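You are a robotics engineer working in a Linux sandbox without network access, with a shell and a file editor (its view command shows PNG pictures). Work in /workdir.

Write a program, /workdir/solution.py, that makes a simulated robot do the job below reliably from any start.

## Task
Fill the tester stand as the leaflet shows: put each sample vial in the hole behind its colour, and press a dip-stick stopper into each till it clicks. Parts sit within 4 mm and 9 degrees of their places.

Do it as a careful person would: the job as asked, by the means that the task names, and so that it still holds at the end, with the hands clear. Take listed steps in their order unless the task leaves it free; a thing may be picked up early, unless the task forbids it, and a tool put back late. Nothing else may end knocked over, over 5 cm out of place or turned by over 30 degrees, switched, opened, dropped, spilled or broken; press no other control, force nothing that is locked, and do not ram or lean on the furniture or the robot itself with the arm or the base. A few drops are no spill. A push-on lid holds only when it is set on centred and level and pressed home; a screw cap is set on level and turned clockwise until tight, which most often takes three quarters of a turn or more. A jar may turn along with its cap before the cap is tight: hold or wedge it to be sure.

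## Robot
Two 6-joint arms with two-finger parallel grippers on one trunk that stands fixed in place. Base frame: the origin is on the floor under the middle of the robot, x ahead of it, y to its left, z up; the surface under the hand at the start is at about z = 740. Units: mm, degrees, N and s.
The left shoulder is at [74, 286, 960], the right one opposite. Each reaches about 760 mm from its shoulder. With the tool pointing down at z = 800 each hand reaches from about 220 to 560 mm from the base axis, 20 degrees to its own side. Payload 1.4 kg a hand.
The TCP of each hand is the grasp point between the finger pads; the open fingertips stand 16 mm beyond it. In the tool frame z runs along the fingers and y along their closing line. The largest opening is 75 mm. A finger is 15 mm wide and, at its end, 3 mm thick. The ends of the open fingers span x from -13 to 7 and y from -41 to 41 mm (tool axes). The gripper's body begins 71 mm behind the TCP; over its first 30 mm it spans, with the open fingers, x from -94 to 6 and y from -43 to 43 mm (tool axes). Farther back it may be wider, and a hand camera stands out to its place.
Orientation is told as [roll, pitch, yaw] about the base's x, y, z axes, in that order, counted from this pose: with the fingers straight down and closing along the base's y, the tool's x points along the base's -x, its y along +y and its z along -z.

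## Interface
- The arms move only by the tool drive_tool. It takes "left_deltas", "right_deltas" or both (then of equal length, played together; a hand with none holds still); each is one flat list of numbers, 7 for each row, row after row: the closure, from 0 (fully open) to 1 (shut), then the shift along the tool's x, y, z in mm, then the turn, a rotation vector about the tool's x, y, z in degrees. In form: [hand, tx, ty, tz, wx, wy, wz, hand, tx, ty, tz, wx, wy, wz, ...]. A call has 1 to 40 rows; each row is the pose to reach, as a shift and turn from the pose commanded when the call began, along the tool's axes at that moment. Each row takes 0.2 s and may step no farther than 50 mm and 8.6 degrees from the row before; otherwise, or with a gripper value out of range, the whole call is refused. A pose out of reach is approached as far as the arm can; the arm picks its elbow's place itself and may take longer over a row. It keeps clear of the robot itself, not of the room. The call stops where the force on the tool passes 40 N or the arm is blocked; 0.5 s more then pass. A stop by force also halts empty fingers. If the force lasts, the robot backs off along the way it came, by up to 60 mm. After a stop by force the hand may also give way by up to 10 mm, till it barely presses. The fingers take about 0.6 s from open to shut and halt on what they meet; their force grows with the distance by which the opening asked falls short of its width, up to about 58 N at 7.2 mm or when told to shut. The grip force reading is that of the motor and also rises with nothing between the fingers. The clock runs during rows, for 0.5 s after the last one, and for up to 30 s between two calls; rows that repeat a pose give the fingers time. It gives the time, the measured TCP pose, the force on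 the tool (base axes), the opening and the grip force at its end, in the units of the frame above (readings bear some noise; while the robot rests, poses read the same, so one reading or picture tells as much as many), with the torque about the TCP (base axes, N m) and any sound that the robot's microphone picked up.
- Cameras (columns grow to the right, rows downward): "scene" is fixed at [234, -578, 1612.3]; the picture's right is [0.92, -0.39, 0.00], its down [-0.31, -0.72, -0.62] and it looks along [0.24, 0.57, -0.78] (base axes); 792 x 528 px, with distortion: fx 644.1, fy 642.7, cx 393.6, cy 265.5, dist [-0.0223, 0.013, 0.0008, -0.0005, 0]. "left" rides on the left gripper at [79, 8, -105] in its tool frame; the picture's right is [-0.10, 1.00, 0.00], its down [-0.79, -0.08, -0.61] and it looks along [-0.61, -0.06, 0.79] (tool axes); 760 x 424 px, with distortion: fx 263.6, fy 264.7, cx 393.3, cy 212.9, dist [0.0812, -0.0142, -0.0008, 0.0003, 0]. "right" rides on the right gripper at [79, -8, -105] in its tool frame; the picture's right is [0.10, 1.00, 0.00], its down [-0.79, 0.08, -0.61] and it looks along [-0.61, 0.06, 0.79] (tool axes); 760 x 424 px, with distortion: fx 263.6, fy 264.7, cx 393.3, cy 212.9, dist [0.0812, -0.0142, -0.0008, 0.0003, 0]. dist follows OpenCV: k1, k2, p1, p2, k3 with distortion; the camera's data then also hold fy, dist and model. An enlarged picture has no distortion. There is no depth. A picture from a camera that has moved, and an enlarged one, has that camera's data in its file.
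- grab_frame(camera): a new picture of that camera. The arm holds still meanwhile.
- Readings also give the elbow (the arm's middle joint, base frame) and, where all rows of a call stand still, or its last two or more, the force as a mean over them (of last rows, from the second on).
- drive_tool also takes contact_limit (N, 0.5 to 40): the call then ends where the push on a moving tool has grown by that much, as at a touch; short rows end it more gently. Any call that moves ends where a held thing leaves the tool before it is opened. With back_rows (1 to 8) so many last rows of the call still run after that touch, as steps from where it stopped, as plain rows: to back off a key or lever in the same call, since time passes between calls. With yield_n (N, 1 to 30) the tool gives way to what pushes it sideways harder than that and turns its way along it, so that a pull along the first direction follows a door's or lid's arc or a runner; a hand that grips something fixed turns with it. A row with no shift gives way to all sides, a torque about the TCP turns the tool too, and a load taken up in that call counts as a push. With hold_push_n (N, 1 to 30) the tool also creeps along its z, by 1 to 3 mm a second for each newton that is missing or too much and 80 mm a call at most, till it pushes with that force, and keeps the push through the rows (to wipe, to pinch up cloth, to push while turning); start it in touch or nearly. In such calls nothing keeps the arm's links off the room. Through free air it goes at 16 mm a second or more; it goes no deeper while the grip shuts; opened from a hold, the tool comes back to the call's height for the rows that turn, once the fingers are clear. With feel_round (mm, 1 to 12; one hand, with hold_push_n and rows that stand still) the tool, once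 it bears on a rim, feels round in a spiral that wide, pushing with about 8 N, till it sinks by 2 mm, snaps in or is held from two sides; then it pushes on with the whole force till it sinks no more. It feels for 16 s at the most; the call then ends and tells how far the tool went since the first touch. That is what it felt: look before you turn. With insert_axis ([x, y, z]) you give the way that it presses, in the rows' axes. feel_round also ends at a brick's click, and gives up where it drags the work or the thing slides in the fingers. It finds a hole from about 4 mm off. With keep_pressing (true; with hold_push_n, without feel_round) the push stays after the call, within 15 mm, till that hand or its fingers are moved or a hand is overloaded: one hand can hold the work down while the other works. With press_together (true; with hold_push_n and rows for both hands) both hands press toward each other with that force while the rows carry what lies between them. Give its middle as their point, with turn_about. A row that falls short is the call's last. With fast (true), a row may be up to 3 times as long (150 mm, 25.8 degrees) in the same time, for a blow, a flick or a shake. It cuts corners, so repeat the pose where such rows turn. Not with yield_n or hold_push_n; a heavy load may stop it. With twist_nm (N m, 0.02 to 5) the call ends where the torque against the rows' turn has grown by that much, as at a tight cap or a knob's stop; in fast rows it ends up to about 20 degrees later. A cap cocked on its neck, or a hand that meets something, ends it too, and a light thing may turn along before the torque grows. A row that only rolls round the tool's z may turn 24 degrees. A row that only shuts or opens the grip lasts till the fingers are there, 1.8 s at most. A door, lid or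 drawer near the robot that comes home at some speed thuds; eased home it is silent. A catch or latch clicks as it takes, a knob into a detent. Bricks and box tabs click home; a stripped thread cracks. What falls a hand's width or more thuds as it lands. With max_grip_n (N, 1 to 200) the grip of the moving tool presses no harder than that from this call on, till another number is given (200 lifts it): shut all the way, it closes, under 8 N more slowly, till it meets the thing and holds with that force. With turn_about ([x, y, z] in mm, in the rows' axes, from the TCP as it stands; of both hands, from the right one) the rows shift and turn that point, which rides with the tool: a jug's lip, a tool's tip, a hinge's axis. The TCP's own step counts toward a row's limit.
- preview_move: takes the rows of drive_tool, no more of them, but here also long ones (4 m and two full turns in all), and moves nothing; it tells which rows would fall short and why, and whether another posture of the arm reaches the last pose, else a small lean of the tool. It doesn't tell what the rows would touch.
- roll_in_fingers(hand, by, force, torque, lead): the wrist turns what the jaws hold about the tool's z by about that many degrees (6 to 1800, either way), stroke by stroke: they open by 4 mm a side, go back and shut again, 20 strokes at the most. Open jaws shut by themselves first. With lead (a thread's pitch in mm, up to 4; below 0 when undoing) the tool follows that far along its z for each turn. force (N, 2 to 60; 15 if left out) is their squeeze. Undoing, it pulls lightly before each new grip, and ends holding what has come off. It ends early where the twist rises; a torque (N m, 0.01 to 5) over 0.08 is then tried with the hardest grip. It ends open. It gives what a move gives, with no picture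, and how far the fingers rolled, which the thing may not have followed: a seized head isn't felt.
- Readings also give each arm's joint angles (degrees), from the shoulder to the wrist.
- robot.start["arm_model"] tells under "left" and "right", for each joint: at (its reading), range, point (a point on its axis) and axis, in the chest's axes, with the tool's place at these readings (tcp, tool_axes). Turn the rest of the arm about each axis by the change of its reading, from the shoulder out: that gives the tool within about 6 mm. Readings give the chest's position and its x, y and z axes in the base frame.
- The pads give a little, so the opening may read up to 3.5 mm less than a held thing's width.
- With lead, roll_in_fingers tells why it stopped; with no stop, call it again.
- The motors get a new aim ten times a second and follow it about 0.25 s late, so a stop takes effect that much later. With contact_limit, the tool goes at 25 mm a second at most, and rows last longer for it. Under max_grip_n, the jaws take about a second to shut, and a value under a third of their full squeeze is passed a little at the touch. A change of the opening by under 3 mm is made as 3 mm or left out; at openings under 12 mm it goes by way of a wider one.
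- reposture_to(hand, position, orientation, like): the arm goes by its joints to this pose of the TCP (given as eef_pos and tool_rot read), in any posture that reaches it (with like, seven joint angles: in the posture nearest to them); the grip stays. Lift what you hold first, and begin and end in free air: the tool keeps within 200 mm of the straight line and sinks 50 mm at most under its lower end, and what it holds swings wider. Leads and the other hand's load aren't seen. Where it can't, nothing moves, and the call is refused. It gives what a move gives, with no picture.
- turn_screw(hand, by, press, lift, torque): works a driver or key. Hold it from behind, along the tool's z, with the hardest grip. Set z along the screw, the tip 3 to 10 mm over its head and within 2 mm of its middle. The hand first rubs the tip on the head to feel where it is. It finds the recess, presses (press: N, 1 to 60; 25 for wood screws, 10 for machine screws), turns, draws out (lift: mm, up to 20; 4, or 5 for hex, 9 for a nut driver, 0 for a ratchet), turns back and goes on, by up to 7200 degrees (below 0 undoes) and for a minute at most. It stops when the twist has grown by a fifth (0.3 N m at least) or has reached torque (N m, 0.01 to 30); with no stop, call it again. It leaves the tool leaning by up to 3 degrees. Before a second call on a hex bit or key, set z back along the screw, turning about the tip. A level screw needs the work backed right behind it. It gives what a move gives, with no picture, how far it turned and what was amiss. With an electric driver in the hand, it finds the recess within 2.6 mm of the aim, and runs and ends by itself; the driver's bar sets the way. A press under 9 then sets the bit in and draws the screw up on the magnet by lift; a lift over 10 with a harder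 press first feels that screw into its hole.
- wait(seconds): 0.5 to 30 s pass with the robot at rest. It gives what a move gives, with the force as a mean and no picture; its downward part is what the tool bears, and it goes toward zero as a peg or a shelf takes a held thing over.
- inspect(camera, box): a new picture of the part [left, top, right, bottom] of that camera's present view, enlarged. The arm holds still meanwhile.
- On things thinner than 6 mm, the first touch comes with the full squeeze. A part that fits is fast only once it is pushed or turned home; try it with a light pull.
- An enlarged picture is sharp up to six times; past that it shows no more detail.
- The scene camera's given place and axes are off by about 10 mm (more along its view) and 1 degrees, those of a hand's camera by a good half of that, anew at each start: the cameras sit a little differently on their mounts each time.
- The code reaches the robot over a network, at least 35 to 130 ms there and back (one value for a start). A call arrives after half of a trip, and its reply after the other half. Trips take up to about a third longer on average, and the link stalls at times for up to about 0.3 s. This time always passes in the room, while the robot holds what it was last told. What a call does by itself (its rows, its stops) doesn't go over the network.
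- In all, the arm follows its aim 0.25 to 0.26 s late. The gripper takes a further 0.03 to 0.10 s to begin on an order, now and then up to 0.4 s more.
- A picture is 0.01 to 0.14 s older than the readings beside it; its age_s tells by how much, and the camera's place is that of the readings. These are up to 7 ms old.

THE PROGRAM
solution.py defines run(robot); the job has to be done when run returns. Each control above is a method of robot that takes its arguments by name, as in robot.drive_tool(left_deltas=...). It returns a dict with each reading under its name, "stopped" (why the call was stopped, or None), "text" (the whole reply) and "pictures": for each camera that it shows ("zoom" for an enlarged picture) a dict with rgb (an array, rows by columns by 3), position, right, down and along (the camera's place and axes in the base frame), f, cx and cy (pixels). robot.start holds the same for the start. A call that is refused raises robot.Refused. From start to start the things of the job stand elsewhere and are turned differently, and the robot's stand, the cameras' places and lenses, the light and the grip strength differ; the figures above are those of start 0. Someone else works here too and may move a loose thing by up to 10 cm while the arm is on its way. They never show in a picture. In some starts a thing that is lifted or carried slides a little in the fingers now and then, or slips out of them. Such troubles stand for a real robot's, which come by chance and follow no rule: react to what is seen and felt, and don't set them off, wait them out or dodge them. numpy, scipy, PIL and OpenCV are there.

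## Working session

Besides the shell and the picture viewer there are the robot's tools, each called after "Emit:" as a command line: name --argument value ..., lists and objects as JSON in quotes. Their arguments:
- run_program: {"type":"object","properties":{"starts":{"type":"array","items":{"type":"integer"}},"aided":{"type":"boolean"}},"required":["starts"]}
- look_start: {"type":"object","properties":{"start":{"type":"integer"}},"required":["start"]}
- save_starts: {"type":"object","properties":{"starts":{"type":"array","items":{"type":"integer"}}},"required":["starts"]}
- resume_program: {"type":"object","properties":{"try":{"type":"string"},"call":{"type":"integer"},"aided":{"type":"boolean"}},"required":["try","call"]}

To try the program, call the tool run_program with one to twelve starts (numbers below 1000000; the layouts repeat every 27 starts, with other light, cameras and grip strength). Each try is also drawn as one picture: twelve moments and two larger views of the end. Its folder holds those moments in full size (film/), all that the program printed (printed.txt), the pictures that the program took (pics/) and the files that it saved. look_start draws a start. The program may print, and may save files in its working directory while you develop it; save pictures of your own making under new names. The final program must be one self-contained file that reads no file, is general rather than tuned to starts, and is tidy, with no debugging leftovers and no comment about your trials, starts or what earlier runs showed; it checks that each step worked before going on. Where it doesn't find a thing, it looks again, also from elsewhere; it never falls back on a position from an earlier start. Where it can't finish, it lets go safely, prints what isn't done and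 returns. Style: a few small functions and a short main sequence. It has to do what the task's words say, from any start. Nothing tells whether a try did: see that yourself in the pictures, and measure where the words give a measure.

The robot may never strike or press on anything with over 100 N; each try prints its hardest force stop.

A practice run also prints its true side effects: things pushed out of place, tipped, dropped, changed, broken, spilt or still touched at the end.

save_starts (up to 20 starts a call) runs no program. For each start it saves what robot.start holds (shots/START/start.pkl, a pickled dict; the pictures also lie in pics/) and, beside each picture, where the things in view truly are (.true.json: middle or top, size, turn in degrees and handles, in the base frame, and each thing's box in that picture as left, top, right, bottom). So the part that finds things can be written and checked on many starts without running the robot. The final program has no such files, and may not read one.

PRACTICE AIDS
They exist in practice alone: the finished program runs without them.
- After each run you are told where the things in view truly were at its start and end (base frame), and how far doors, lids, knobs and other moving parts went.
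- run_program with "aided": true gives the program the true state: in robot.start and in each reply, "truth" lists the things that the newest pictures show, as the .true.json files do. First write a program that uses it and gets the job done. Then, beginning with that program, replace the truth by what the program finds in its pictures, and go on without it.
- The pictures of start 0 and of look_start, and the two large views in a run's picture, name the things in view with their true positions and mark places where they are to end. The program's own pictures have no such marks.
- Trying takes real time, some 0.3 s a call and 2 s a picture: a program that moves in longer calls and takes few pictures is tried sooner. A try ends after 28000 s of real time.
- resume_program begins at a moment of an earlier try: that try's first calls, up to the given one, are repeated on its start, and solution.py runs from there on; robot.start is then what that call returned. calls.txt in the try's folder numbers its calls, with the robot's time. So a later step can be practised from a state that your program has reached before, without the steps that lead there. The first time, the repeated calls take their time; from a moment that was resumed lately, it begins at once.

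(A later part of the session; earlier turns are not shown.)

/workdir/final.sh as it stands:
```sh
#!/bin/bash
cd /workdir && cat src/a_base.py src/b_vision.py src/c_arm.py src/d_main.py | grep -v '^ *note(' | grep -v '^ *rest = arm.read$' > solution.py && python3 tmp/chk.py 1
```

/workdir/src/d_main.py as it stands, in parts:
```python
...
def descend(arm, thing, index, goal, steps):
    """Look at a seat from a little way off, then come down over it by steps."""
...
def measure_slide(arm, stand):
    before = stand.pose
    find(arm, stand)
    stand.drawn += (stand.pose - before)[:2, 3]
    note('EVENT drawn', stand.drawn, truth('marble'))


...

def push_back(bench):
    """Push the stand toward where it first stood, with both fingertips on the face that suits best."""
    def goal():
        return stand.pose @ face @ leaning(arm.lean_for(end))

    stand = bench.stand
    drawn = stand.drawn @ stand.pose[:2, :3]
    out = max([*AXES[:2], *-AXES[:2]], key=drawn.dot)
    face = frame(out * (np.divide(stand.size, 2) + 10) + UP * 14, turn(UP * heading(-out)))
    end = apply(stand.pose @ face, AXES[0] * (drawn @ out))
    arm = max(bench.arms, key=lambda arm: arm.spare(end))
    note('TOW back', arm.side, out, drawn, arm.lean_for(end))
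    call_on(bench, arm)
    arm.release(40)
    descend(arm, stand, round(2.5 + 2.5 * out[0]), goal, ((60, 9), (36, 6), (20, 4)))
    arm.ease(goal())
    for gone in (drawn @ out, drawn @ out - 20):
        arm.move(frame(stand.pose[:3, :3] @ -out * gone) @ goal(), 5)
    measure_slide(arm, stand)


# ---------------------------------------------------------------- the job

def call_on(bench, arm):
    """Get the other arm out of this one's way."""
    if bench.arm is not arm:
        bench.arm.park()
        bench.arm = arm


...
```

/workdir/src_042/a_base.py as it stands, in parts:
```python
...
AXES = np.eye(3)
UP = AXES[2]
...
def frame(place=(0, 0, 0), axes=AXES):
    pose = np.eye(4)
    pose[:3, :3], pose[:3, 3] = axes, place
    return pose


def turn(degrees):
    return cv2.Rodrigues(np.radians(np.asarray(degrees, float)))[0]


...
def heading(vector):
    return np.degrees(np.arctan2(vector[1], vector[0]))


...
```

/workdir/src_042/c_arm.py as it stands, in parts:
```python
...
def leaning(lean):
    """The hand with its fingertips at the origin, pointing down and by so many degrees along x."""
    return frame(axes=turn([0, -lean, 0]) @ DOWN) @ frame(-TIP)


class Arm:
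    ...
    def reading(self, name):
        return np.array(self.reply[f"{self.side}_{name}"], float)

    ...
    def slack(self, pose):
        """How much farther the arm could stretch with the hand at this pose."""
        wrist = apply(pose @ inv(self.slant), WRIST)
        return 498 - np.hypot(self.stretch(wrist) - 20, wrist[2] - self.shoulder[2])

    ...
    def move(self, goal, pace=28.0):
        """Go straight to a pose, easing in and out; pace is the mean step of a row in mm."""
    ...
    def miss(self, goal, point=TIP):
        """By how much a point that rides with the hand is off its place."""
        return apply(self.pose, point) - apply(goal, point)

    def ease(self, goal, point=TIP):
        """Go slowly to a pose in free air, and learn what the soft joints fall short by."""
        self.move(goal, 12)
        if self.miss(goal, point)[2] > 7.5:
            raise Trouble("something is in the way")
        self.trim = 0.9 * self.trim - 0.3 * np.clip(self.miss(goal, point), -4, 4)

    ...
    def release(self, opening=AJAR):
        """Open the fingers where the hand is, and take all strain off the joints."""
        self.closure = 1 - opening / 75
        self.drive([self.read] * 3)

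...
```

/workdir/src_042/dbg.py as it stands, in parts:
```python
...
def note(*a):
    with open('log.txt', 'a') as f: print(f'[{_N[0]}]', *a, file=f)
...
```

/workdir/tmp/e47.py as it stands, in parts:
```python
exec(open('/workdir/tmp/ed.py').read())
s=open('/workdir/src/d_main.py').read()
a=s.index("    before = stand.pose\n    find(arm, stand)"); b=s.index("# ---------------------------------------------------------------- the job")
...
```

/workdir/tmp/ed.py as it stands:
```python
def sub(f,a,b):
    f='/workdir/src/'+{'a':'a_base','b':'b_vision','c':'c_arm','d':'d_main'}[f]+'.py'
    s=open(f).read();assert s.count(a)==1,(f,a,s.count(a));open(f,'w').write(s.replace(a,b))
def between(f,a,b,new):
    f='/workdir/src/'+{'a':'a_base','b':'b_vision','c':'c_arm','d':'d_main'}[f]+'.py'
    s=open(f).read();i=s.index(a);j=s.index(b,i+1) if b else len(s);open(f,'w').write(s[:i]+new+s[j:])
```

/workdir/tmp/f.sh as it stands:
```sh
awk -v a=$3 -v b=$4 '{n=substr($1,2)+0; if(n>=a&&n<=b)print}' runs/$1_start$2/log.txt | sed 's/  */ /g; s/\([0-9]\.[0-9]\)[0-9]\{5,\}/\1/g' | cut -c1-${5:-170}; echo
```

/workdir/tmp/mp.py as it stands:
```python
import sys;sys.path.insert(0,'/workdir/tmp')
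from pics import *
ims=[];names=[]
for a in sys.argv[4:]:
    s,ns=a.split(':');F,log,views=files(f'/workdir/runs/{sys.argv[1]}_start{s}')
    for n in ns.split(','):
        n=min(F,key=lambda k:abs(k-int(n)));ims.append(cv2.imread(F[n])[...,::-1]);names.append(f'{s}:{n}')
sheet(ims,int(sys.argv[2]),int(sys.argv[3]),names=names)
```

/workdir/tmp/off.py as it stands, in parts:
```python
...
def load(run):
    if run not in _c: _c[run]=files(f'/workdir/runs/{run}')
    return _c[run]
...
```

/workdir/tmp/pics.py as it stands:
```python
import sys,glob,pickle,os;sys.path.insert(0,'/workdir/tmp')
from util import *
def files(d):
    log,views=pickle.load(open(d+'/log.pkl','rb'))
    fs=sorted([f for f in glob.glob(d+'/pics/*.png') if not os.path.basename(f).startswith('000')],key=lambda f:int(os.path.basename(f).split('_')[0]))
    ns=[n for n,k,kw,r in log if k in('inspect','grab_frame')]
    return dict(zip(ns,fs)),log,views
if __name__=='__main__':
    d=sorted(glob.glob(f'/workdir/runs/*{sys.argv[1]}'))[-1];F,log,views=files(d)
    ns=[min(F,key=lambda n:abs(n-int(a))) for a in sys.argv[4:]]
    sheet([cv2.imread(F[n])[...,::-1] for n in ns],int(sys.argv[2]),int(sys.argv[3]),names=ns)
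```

```bash
cd /workdir && python3 - <<'E'
import pickle,numpy as np
L,V=pickle.load(open('runs/044_start6/log.pkl','rb'))
for n,k,kw,r in L:
    if n in (459,461): print(n,r['left_eef_pos'],r['left_force'])
E
sh tmp/f.sh 044 60 395 430 | grep -v " fit " | cut -c1-170; echo; sh tmp/f.sh 044 60 470 507 | grep -v " fit " | cut -c1-170; echo;  sh tmp/f.sh 044 36 390 425 | grep -v " fit " | cut -c1-170; python3 tmp/mp.py 044 3 600 6:460 60:410,412,490 36:406,408
```

```text
459 [478.3, 146.7, 792.5] [1.0, -0.5, 1.8]
461 [479.5, 146.0, 779.1] [-0.8, -0.4, 9.1]
[395] miss 8 [0.7 1.2 2. ] [-1.2 0.4 -3.8]
[397] miss 0 [-1.4 1.1 0.1] [-0.9 0.1 -3.7]
[398] grasp [ 4.9 -1.1 19.1] [-3.4 1.1 1.6]
[403] held [ 0. 0. -0.7] [ 0.1 -0.1 -0. ] [([475.0, 174.0, 859.0], 1)] 13.0
[406] miss 59 [-1.7 -0.4 -2.6] [-0.3 0.4 -2.9]
[408] miss 46 [ 0.4 -0.3 1.5] [-0.6 0.6 -3.2]
[410] miss 28 [-2. -0.1 -0.2] [-0.1 0.6 -3. ]
[412] miss 13 [-0. 0.3 0.6] [-0.4 0.7 -3.1]
[413] in [ 5.5 -0.5 6.6] [ 1.8 -1.1 2.6] slack 144.1
[413] TROUBLE the stopper did not go in
[417] held [-0.1 -0. -0.7] [-0.4 0.5 0. ] [([479.0, 176.0, 857.0], 1)] 13.0
[420] miss 59 [-0.2 -1.1 -1.4] [-0.3 0.5 -2.6]
[422] miss 46 [-0.4 -0.9 2. ] [-0.2 0.8 -3.1]
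[424] miss 28 [0.9 0.9 1. ] [-0.5 0.9 -3.2]
[426] miss 13 [-0.6 1.6 -0.9] [-0.7 0.5 -2.7]
[428] miss 13 [ 0.2 1.8 -0.5] [-0.8 0.3 -2.5]
[430] miss 13 [-0. 2.2 -0.5] [-1. 0.1 -2.3]


[471] EVENT slip [array([ 2.6, -1.2]), array([ 2.6, -1.2]), array([ 2.6, -1.2]), array([ 2.6, -1.2]), array([ 2.5, -0.8])]
[474] miss 59 [ 2.5 -1.8 -0.5] [-1.5 -0.3 -2.6]
[476] miss 46 [ 1.1 -1.7 1.8] [-1.7 0.2 -2.7]
[478] miss 46 [ 0.5 -0.8 -0. ] [-1.7 0.4 -2.3]
[480] miss 28 [1. 0.5 4.1] [-1.5 0.2 -3. ]
[482] miss 13 [-1.3 0.9 3. ] [-0.9 0.5 -3.1]
[484] miss 13 [-1.3 1. 0.2] [-0.2 0.8 -2.6]
[486] miss 13 [1.4 1. 0.3] [-0.2 0.6 -2.3]
[488] miss 13 [1.4 1.1 0.6] [-0.2 0.4 -2. ]
[490] miss 13 [1.5 1.1 0.6] [-0.2 0.2 -1.7]
[491] in [2.9 0.8 6.3] [-0.9 -1.2 1.8] slack -1.1
[491] TROUBLE the stopper did not go in
[495] held [-0. 0.1 -0. ] [ 0.7 0.3 -0. ] [([467.0, 121.0, 847.0], 2)] 13.0
[498] miss 59 [5. 1. 3.8] [-0.6 -1.1 -2.8]
[500] miss 46 [ 1.8 1.2 -3.8] [-0.4 -1.1 -1.3]
[502] miss 46 [2.1 1.1 3.1] [-0.4 -1.5 -1.4]
[504] miss 46 [1.4 1. 3.4] [-0.4 -1.5 -2.1]
[506] miss 28 [1.7 0.8 4.1] [-0.5 -1.5 -2.9]


[391] miss 0 [-1.7 -0.8 -0. ] [-0.3 0.5 -3.2]
[392] grasp [ 4.6 0.8 19.3] [-3.7 -0.8 1.5]
[397] held [-0. 0. -0.8] [0.3 0.4 0. ] [([440.0, 157.0, 869.0], 0)] 12.7
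[400] miss 59 [-4.6 -2.3 -3.3] [ 0.7 -0.1 -2. ]
[402] miss 46 [ 0.9 -2.5 1.8] [ 0.2 0.3 -2.2]
[404] miss 46 [ 0.8 -0.4 1.6] [-0.2 0.4 -2.4]
[406] miss 28 [0.3 1. 0.5] [-0.3 0. -2.6]
[408] miss 13 [-0.6 1.1 -0.1] [-0.3 -0. -2.3]
[409] in [5.2 0.7 6.4] [-0.3 0. 2.2] slack 151.9
[409] TROUBLE the stopper did not go in
[413] held [ 0. -0. -0.7] [-0.2 -0. -0. ] [([442.0, 158.0, 870.0], 1)] 12.7
[416] miss 59 [-4.7 -4.4 -1.9] [ 0.7 -0.4 -1.7]
[418] miss 46 [ 0.9 -4. 1.2] [ 0.4 0.3 -2. ]
[420] miss 46 [ 0.5 -0.2 1.7] [ 0.1 0.5 -2. ]
[422] miss 28 [ 0.4 -0. 0.8] [-0.1 0.6 -2.1]
[424] miss 13 [-0.2 0.1 2.1] [-0.3 0.7 -2.5]
[425] in [ 1.3 -1. 1.4] [ 0.1 -0.6 0.2] slack 150.2
```

View /workdir/tmp/a.png

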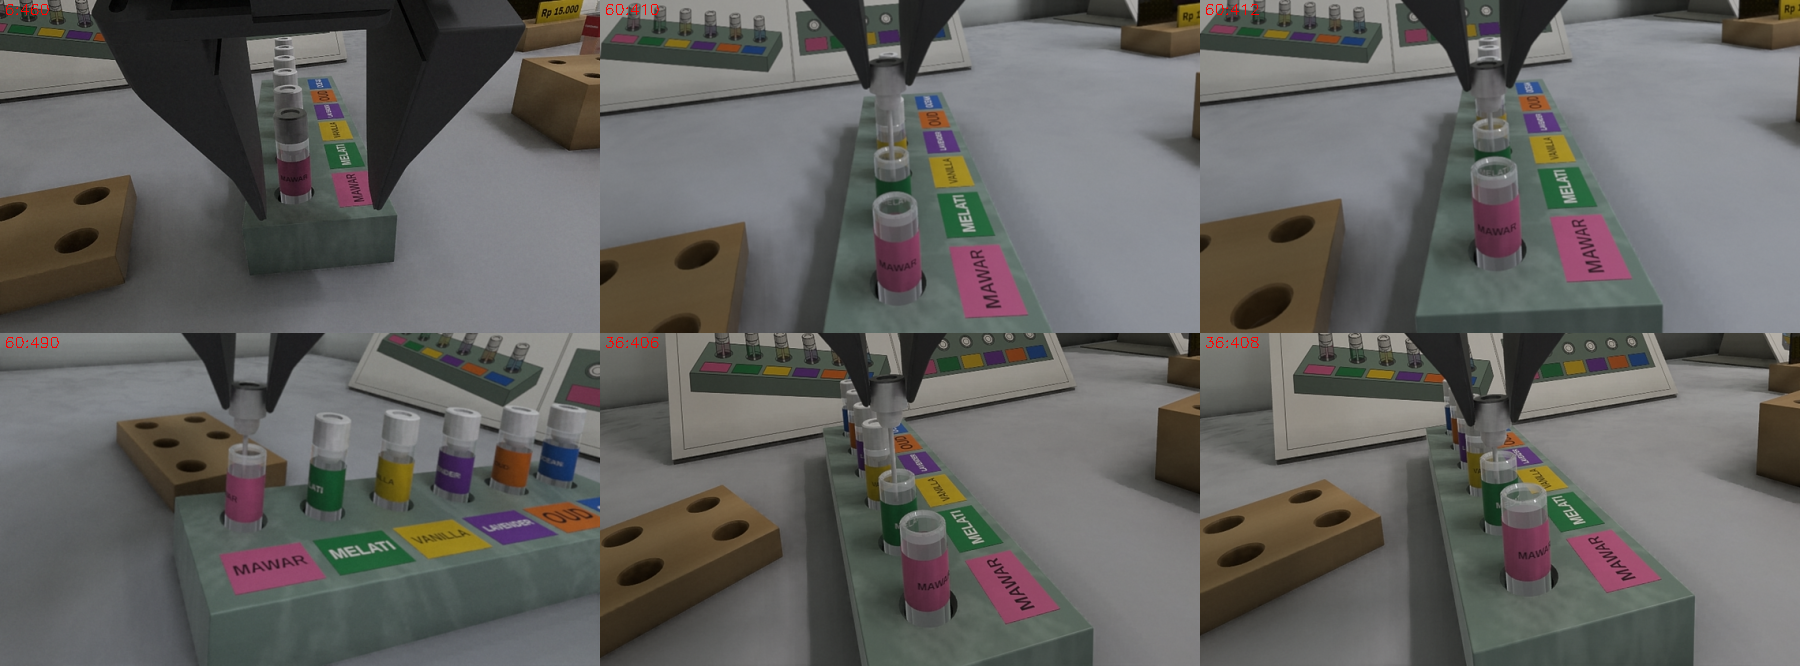

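```bash
cd /workdir && cat > tmp/e48.py <<'E'
s=open('/workdir/src/d_main.py').read()
a=s.index("def push_back(bench):"); b=s.index("# ---------------------------------------------------------------- the job")
s=s[:a]+'''def push_back(bench):
    """Push the stand toward where it first stood, with both fingertips on the face that suits best."""
    stand = bench.stand
    drawn = stand.drawn @ stand.pose[:2, :3]
    out = max([*AXES[:2], *-AXES[:2]], key=drawn.dot)
    start = frame(out * (np.divide(stand.size, 2) + 28) + UP * 11, turn(UP * heading(-out))) @ leaning(36)
    path = [frame(-out * gone) @ start for gone in (drawn @ out, drawn @ out - 20)]
    arm = max(bench.arms, key=lambda arm: arm.slack(stand.pose @ path[0]))
    note('TOW back', arm.side, out, drawn)
    call_on(bench, arm)
    arm.release(44)
    descend(arm, stand, round(2.5 + 2.5 * out[0]), lambda: stand.pose @ start, ((60, 9), (36, 6), (20, 4)))
    arm.ease(stand.pose @ start)
    for pose in path:
        arm.move(stand.pose @ pose, 5)
        note('   push', arm.miss(stand.pose @ pose), arm.reading('force'))
    measure_slide(arm, stand)


'''+s[b:]
open('/workdir/src/d_main.py','w').write(s)
E
python3 tmp/e48.py && ./build.sh
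```

```text
(no output)
```

Emit:
run_program --starts '[6,33,60,12345]' --aided true

```text
start 6: the program ran to its end; ended at 557 s after 446 calls; force stops 0; side effects: none; picture: runs/045_start6/film.png
truly, at the start (base frame, mm): marble tester stand middle [678.0, 77.0, 753.0], turned -22.0 degrees; pink sample vial middle [579.0, 273.0, 768.0], turned -96.0 degrees; green sample vial middle [537.0, 239.0, 768.0], turned -96.0 degrees; yellow sample vial middle [583.0, 310.0, 768.0], turned -96.0 degrees; purple sample vial middle [545.0, 314.0, 768.0], turned -96.0 degrees; orange sample vial middle [575.0, 235.0, 768.0], turned -96.0 degrees; blue sample vial middle [541.0, 277.0, 768.0], turned -96.0 degrees; dip-stick stopper middle [519.0, -71.0, 772.0], turned -110.0 degrees; dip-stick stopper middle [506.0, -107.0, 772.0], turned -110.0 degrees; dip-stick stopper middle [493.0, -143.0, 772.0], turned -110.0 degrees; dip-stick stopper middle [554.0, -84.0, 772.0], turned -110.0 degrees; dip-stick stopper middle [542.0, -120.0, 772.0], turned -110.0 degrees; dip-stick stopper middle [529.0, -156.0, 772.0], turned -110.0 degrees; yellow roll-on bottle middle [595.0, -410.0, 773.0], turned -90.0 degrees; purple roll-on bottle middle [595.0, -354.0, 773.0], turned -90.0 degrees; blue roll-on bottle middle [595.0, -298.0, 773.0], turned -90.0 degrees
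truly, at the end (base frame, mm): marble tester stand middle [650.0, 87.0, 753.0], turned -21.0 degrees; pink sample vial middle [573.0, 125.0, 771.0], turned -113.0 degrees; green sample vial middle [605.0, 114.0, 771.0], turned -108.0 degrees; yellow sample vial middle [636.0, 102.0, 771.0], turned -118.0 degrees; purple sample vial middle [669.0, 90.0, 771.0], turned -118.0 degrees; orange sample vial middle [700.0, 78.0, 771.0], turned -108.0 degrees; blue sample vial middle [732.0, 66.0, 771.0], turned -113.0 degrees; dip-stick stopper middle [732.0, 66.0, 781.0], turned -91.0 degrees; dip-stick stopper middle [700.0, 78.0, 781.0], turned -86.0 degrees; dip-stick stopper middle [669.0, 90.0, 781.0], turned -83.0 degrees; dip-stick stopper middle [636.0, 102.0, 781.0], turned -91.0 degrees; dip-stick stopper middle [573.0, 125.0, 781.0], turned -85.0 degrees; dip-stick stopper middle [605.0, 114.0, 781.0], turned -84.0 degrees; vial block middle [561.0, 276.0, 748.0], turned -97.0 degrees; purple roll-on bottle middle [595.0, -354.0, 773.0], turned -90.0 degrees; yellow roll-on bottle middle [595.0, -410.0, 773.0], turned -90.0 degrees

start 33: the program ran to its end; ended at 572 s after 442 calls; force stops 0; side effects: none; picture: runs/045_start33/film.png
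truly, at the start (base frame, mm): marble tester stand middle [678.0, 77.0, 753.0], turned -22.0 degrees; pink sample vial middle [579.0, 272.0, 768.0], turned -96.0 degrees; green sample vial middle [537.0, 239.0, 768.0], turned -96.0 degrees; yellow sample vial middle [583.0, 310.0, 768.0], turned -96.0 degrees; purple sample vial middle [545.0, 314.0, 768.0], turned -96.0 degrees; orange sample vial middle [575.0, 235.0, 768.0], turned -96.0 degrees; blue sample vial middle [541.0, 276.0, 768.0], turned -96.0 degrees; dip-stick stopper middle [519.0, -71.0, 772.0], turned -110.0 degrees; dip-stick stopper middle [506.0, -107.0, 772.0], turned -110.0 degrees; dip-stick stopper middle [493.0, -143.0, 772.0], turned -110.0 degrees; dip-stick stopper middle [554.0, -84.0, 772.0], turned -110.0 degrees; dip-stick stopper middle [542.0, -120.0, 772.0], turned -110.0 degrees; dip-stick stopper middle [529.0, -156.0, 772.0], turned -110.0 degrees; yellow roll-on bottle middle [595.0, -410.0, 773.0], turned -90.0 degrees; purple roll-on bottle middle [595.0, -354.0, 773.0], turned -90.0 degrees; blue roll-on bottle middle [595.0, -298.0, 773.0], turned -90.0 degrees
truly, at the end (base frame, mm): marble tester stand middle [647.0, 87.0, 753.0], turned -20.0 degrees; pink sample vial middle [570.0, 126.0, 771.0], turned -114.0 degrees; green sample vial middle [602.0, 114.0, 771.0], turned -110.0 degrees; yellow sample vial middle [634.0, 103.0, 771.0], turned -115.0 degrees; purple sample vial middle [666.0, 91.0, 771.0], turned -118.0 degrees; orange sample vial middle [698.0, 79.0, 771.0], turned -108.0 degrees; blue sample vial middle [730.0, 68.0, 771.0], turned -128.0 degrees; dip-stick stopper middle [730.0, 68.0, 781.0], turned -92.0 degrees; dip-stick stopper middle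 [698.0, 79.0, 781.0], turned -86.0 degrees; dip-stick stopper middle [666.0, 91.0, 781.0], turned -82.0 degrees; dip-stick stopper middle [634.0, 103.0, 781.0], turned -91.0 degrees; dip-stick stopper middle [602.0, 114.0, 781.0], turned -87.0 degrees; dip-stick stopper middle [570.0, 126.0, 781.0], turned -81.0 degrees; vial block middle [560.0, 279.0, 748.0], turned -97.0 degrees; purple roll-on bottle middle [595.0, -354.0, 773.0], turned -90.0 degrees; yellow roll-on bottle middle [595.0, -410.0, 773.0], turned -90.0 degrees

start 60: the program ran to its end; ended at 639 s after 512 calls; force stops 0; side effects: none; picture: runs/045_start60/film.png
truly, at the start (base frame, mm): marble tester stand middle [678.0, 77.0, 753.0], turned -22.0 degrees; pink sample vial middle [579.0, 272.0, 768.0], turned -96.0 degrees; green sample vial middle [537.0, 239.0, 768.0], turned -96.0 degrees; yellow sample vial middle [583.0, 310.0, 768.0], turned -96.0 degrees; purple sample vial middle [545.0, 314.0, 768.0], turned -96.0 degrees; orange sample vial middle [575.0, 235.0, 768.0], turned -96.0 degrees; blue sample vial middle [541.0, 276.0, 768.0], turned -96.0 degrees; dip-stick stopper middle [519.0, -71.0, 772.0], turned -110.0 degrees; dip-stick stopper middle [506.0, -107.0, 772.0], turned -110.0 degrees; dip-stick stopper middle [493.0, -143.0, 772.0], turned -110.0 degrees; dip-stick stopper middle [554.0, -84.0, 772.0], turned -110.0 degrees; dip-stick stopper middle [542.0, -120.0, 772.0], turned -110.0 degrees; dip-stick stopper middle [529.0, -156.0, 772.0], turned -110.0 degrees; yellow roll-on bottle middle [595.0, -410.0, 773.0], turned -90.0 degrees; purple roll-on bottle middle [595.0, -354.0, 773.0], turned -90.0 degrees; blue roll-on bottle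 middle [595.0, -298.0, 773.0], turned -90.0 degrees
truly, at the end (base frame, mm): marble tester stand middle [655.0, 107.0, 753.0], turned -22.0 degrees; pink sample vial middle [581.0, 147.0, 771.0], turned -110.0 degrees; green sample vial middle [611.0, 135.0, 771.0], turned -107.0 degrees; yellow sample vial middle [642.0, 122.0, 771.0], turned -114.0 degrees; purple sample vial middle [674.0, 110.0, 771.0], turned -116.0 degrees; orange sample vial middle [706.0, 97.0, 771.0], turned -108.0 degrees; blue sample vial middle [737.0, 85.0, 771.0], turned -111.0 degrees; dip-stick stopper middle [737.0, 85.0, 781.0], turned -89.0 degrees; dip-stick stopper middle [706.0, 97.0, 781.0], turned -85.0 degrees; dip-stick stopper middle [674.0, 110.0, 781.0], turned -81.0 degrees; dip-stick stopper middle [642.0, 122.0, 781.0], turned -90.0 degrees; dip-stick stopper middle [611.0, 135.0, 781.0], turned -86.0 degrees; dip-stick stopper middle [581.0, 147.0, 781.0], turned -81.0 degrees; vial block middle [559.0, 275.0, 748.0], turned -96.0 degrees; purple roll-on bottle middle [595.0, -354.0, 773.0], turned -90.0 degrees; yellow roll-on bottle middle [595.0, -410.0, 773.0], turned -90.0 degrees

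start 12345: the program ran to its end; ended at 631 s after 502 calls; force stops 0; side effects: none; picture: runs/045_start12345/film.png
truly, at the start (base frame, mm): marble tester stand middle [678.0, 77.0, 753.0], turned -22.0 degrees; pink sample vial middle [579.0, 272.0, 768.0], turned -96.0 degrees; green sample vial middle [537.0, 239.0, 768.0], turned -96.0 degrees; yellow sample vial middle [583.0, 310.0, 768.0], turned -96.0 degrees; purple sample vial middle [545.0, 314.0, 768.0], turned -96.0 degrees; orange sample vial middle [575.0, 235.0, 768.0], turned -96.0 degrees; blue sample vial middle [541.0, 276.0, 768.0], turned -96.0 degrees; dip-stick stopper middle [519.0, -71.0, 772.0], turned -110.0 degrees; dip-stick stopper middle [506.0, -107.0, 772.0], turned -110.0 degrees; dip-stick stopper middle [493.0, -143.0, 772.0], turned -110.0 degrees; dip-stick stopper middle [554.0, -84.0, 772.0], turned -110.0 degrees; dip-stick stopper middle [542.0, -120.0, 772.0], turned -110.0 degrees; dip-stick stopper middle [529.0, -156.0, 772.0], turned -110.0 degrees; yellow roll-on bottle middle [595.0, -410.0, 773.0], turned -90.0 degrees; purple roll-on bottle middle [595.0, -354.0, 773.0], turned -90.0 degrees; blue roll-on bottle middle [595.0, -298.0, 773.0], turned -90.0 degrees
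truly, at the end (base frame, mm): marble tester stand middle [647.0, 87.0, 753.0], turned -21.0 degrees; pink sample vial middle [570.0, 126.0, 771.0], turned -112.0 degrees; green sample vial middle [602.0, 114.0, 771.0], turned -107.0 degrees; yellow sample vial middle [634.0, 103.0, 771.0], turned -116.0 degrees; purple sample vial middle [666.0, 91.0, 771.0], turned -117.0 degrees; orange sample vial middle [699.0, 78.0, 771.0], turned -108.0 degrees; blue sample vial middle [729.0, 67.0, 771.0], turned -116.0 degrees; dip-stick stopper middle [729.0, 67.0, 781.0], turned -90.0 degrees; dip-stick stopper middle [699.0, 78.0, 781.0], turned -86.0 degrees; dip-stick stopper middle [666.0, 91.0, 781.0], turned -82.0 degrees; dip-stick stopper middle [634.0, 103.0, 781.0], turned -91.0 degrees; dip-stick stopper middle [570.0, 126.0, 781.0], turned -85.0 degrees; dip-stick stopper middle [602.0, 114.0, 781.0], turned -83.0 degrees; vial block middle [559.0, 275.0, 748.0], turned -95.0 degrees; purple roll-on bottle middle [595.0, -354.0, 773.0], turned -90.0 degrees; yellow roll-on bottle middle [595.0, -410.0, 773.0], turned -90.0 degrees
```

```bash
cd /workdir && for s in 6 33 60 12345; do echo == $s; grep -E "TOW|EVENT (drawn|back|press)|TROUBLE|pop|CRASH|push" runs/045_start$s/log.txt | cut -c1-200; done
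```

```text
== 6
[26] TOW left 1 [-0.9  0.3  0. ] 110
[44] EVENT drawn [-89.4  34.6] [([587.0, 109.0, 753.0], 0)]
[426] TOW back left [-1. -0. -0.] [-95.8  -0.1  -0. ]
[438]    push [-12.3   6.1  -1.8] [-12.7   3.9   5.3]
[439]    push [-1.3  1.  -5.4] [ 1.8 -1.  -0.9]
[444] EVENT drawn [-26.1  15.7] [([650.0, 87.0, 753.0], 0)]
== 33
[26] TOW left 1 [-0.9  0.3  0. ] 110
[44] EVENT drawn [-86.7  35.8] [([589.0, 109.0, 753.0], 0)]
[422] TOW back left [-1. -0. -0.] [-93.8   2.3   0. ]
[434]    push [-14.    4.5  -3.1] [-8.   3.2  5.9]
[435]    push [-2.5  0.4 -5.8] [ 1.7 -0.2 -1.5]
[440] EVENT drawn [-26.6  16.9] [([647.0, 87.0, 753.0], 0)]
== 60
[26] TOW left 1 [-0.9  0.5  0. ] 115
[44] EVENT drawn [-85.6  56. ] [([590.0, 130.0, 753.0], 0)]
[472] TOW back left [-1. -0. -0.] [-100.2   20.3    0. ]
[484]    push [-15.    8.4  -2. ] [-5.3  3.7  3.6]
[485]    push [-2.9  1.6 -6.2] [ 2.5 -0.4 -0.3]
[490] EVENT drawn [-20.   35.3] [([654.0, 107.0, 753.0], 0)]
[490] TOW back left [-1. -0. -0.] [-31.7  25.4   0. ]
[501]    push [-12.8   6.   -3. ] [-5.1  0.9  3.2]
[502]    push [-1.1  2.4 -5.4] [ 2.2 -0.7 -0.4]
[507] EVENT drawn [-16.2  38. ] [([655.0, 107.0, 753.0], 0)]
[507] TOW back left [0. 1. 0.] [-29.2  29.2   0. ]
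== 12345
[26] TOW left 1 [-0.9  0.3  0. ] 110
[44] EVENT drawn [-86.8  32.7] [([589.0, 108.0, 753.0], 0)]
[420] TROUBLE the stopper did not go in
[482] TOW back left [-1. -0. -0.] [-92.7  -1.3   0. ]
[494]    push [-16.2   5.7  -2.9] [-6.   2.4  4. ]
[495]    push [-3.   0.8 -6.4] [ 2.1  0.1 -1.2]
[500] EVENT drawn [-28.7  13.3] [([647.0, 87.0, 753.0], 0)]
```

```bash
cd /workdir && sh tmp/f.sh 045 60 506 515 | cut -c1-200; python3 - <<'E'
import pickle,numpy as np
L,V=pickle.load(open('runs/045_start60/log.pkl','rb'))
for n,k,kw,r in L:
    if n>=507 and k=='drive_tool': print(n,r['left_eef_pos'],r['left_tool_rot'],r['left_force'],'reach' in r['text'])
E
sh tmp/f.sh 045 12345 404 445 | grep -v " fit " | cut -c1-170
```

```text
[507] find left tester stand 0.9 [658.1 103.6 739. ] [-3.2 1.5 2.6] [ 0.3 -0.2 0. ] -21.9
[507] EVENT drawn [-16.2 38. ] [([655.0, 107.0, 753.0], 0)]
[507] TOW back left [0. 1. 0.] [-29.2 29.2 0. ]
[510] fit left tester stand 0.72 [653.8 107.6 732.4] [-5.2 2.6 -7.6] [-1.2 -0.2 0. ] -22.0 tip [602. 175.3 880.9]

508 [326.7, 145.2, 974.4] [1.5, -28.0, -31.1] [1.0, -0.4, 0.1] False
509 [598.5, 179.9, 897.3] [18.8, -32.0, -119.3] [-2.5, 0.1, 0.1] True
511 [293.7, 361.3, 961.4] [0.1, -3.6, 13.6] [-1.1, -0.3, 0.0] False
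512 [293.7, 361.3, 961.4] [0.1, -3.7, 13.6] [-0.5, -0.4, -0.8] False
[408] held [0. 0.1 1. ] [ 0.7 -0.1 -0. ] [([497.0, 75.0, 853.0], 1)] 13.0
[411] miss 59 [ 4.1 -3.5 1.6] [-1.7 -0.3 -3. ]
[413] miss 46 [ 1.6 -1.4 -2.2] [-2. -0.3 -2.3]
[415] miss 46 [ 0.3 0.2 -3.2] [-1.8 -0.2 -0.9]
[417] miss 28 [0.5 1. 1.3] [-1.5 0.4 -0.7]
[419] miss 13 [-1. 0.8 -1.2] [-0.9 0. -0.1]
[420] in [3.6 1.2 6. ] [8.5 9.5 0.2] slack -0.1
[420] TROUBLE the stopper did not go in
[424] held [0. 0.1 1. ] [ 0.7 -0.1 -0. ] [([493.0, 90.0, 847.0], 1)] 12.7
[427] miss 59 [ 3.9 -1. 3.9] [-1.2 -0.7 -1.3]
[429] miss 46 [ 1.6 -0.6 2.3] [-1.1 -0.7 -1.8]
[431] miss 28 [ 0.8 -0.7 2.9] [-0.9 -0.7 -2.2]
[433] miss 13 [ 1.8 -0.6 2.6] [-1.2 -0.6 -2.8]
[435] miss 13 [ 1.7 -0.5 2.6] [-1.4 -0.5 -3.2]
[437] miss 13 [ 0.7 -0.2 1. ] [-1.4 -0.3 -3. ]
[438] in [0.1 0.2 1.7] [1. 0.3 0.2] slack -0.9
[440] !! {'heard': 'snap'}
[440] press 23 [-0.1 -1.1 -2.4] [9.5 8.1 2.1]
[441] opened [ 1.3 -1. 0.1]
[443] TAKE right white 1 0 41 {1: 'white'}
```

```bash
cd /workdir && cat > tmp/e49.py <<'E'
exec(open('/workdir/tmp/ed.py').read())
sub('d','+ 28) + UP * 11,','+ 28) + UP * 13,')
sub('d','''    path = [frame(-out * gone) @ start for gone in (drawn @ out, drawn @ out - 20)]
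''','''    path = [frame(-out * (drawn @ out + extra)) @ start for extra in (20, 0)]
''')
E
python3 tmp/e49.py && ./final.sh && rm -rf src_046 && cp -r src src_046 && cp solution.py solution_046.py && wc -l solution.py && awk 'length>120' solution.py | wc -l; grep -nE "note|truth|pickle|open\(" solution.py; python3 -c "
import random
random.seed(7)
L=[6,1,4,5,7,8,9,10,11,14,15,16, 17,18,19,20,22,25,0,2,3,12,13,6]
print([27*random.randrange(10,37000)+l for l in L])"
```

```text
unused ['starts', 'goal', 'apart', 'fall', 'run', 'colours', 'place', 'step', 'head', 'against_wood', 'slipped', 'cover']
1288 solution.py
0
[573270, 267193, 698899, 85703, 128446, 948491, 166815, 647335, 102908, 898169, 380175, 66625, 152351, 767601, 740224, 123896, 426136, 160783, 975321, 751439, 104844, 219333, 395293, 109734]
```

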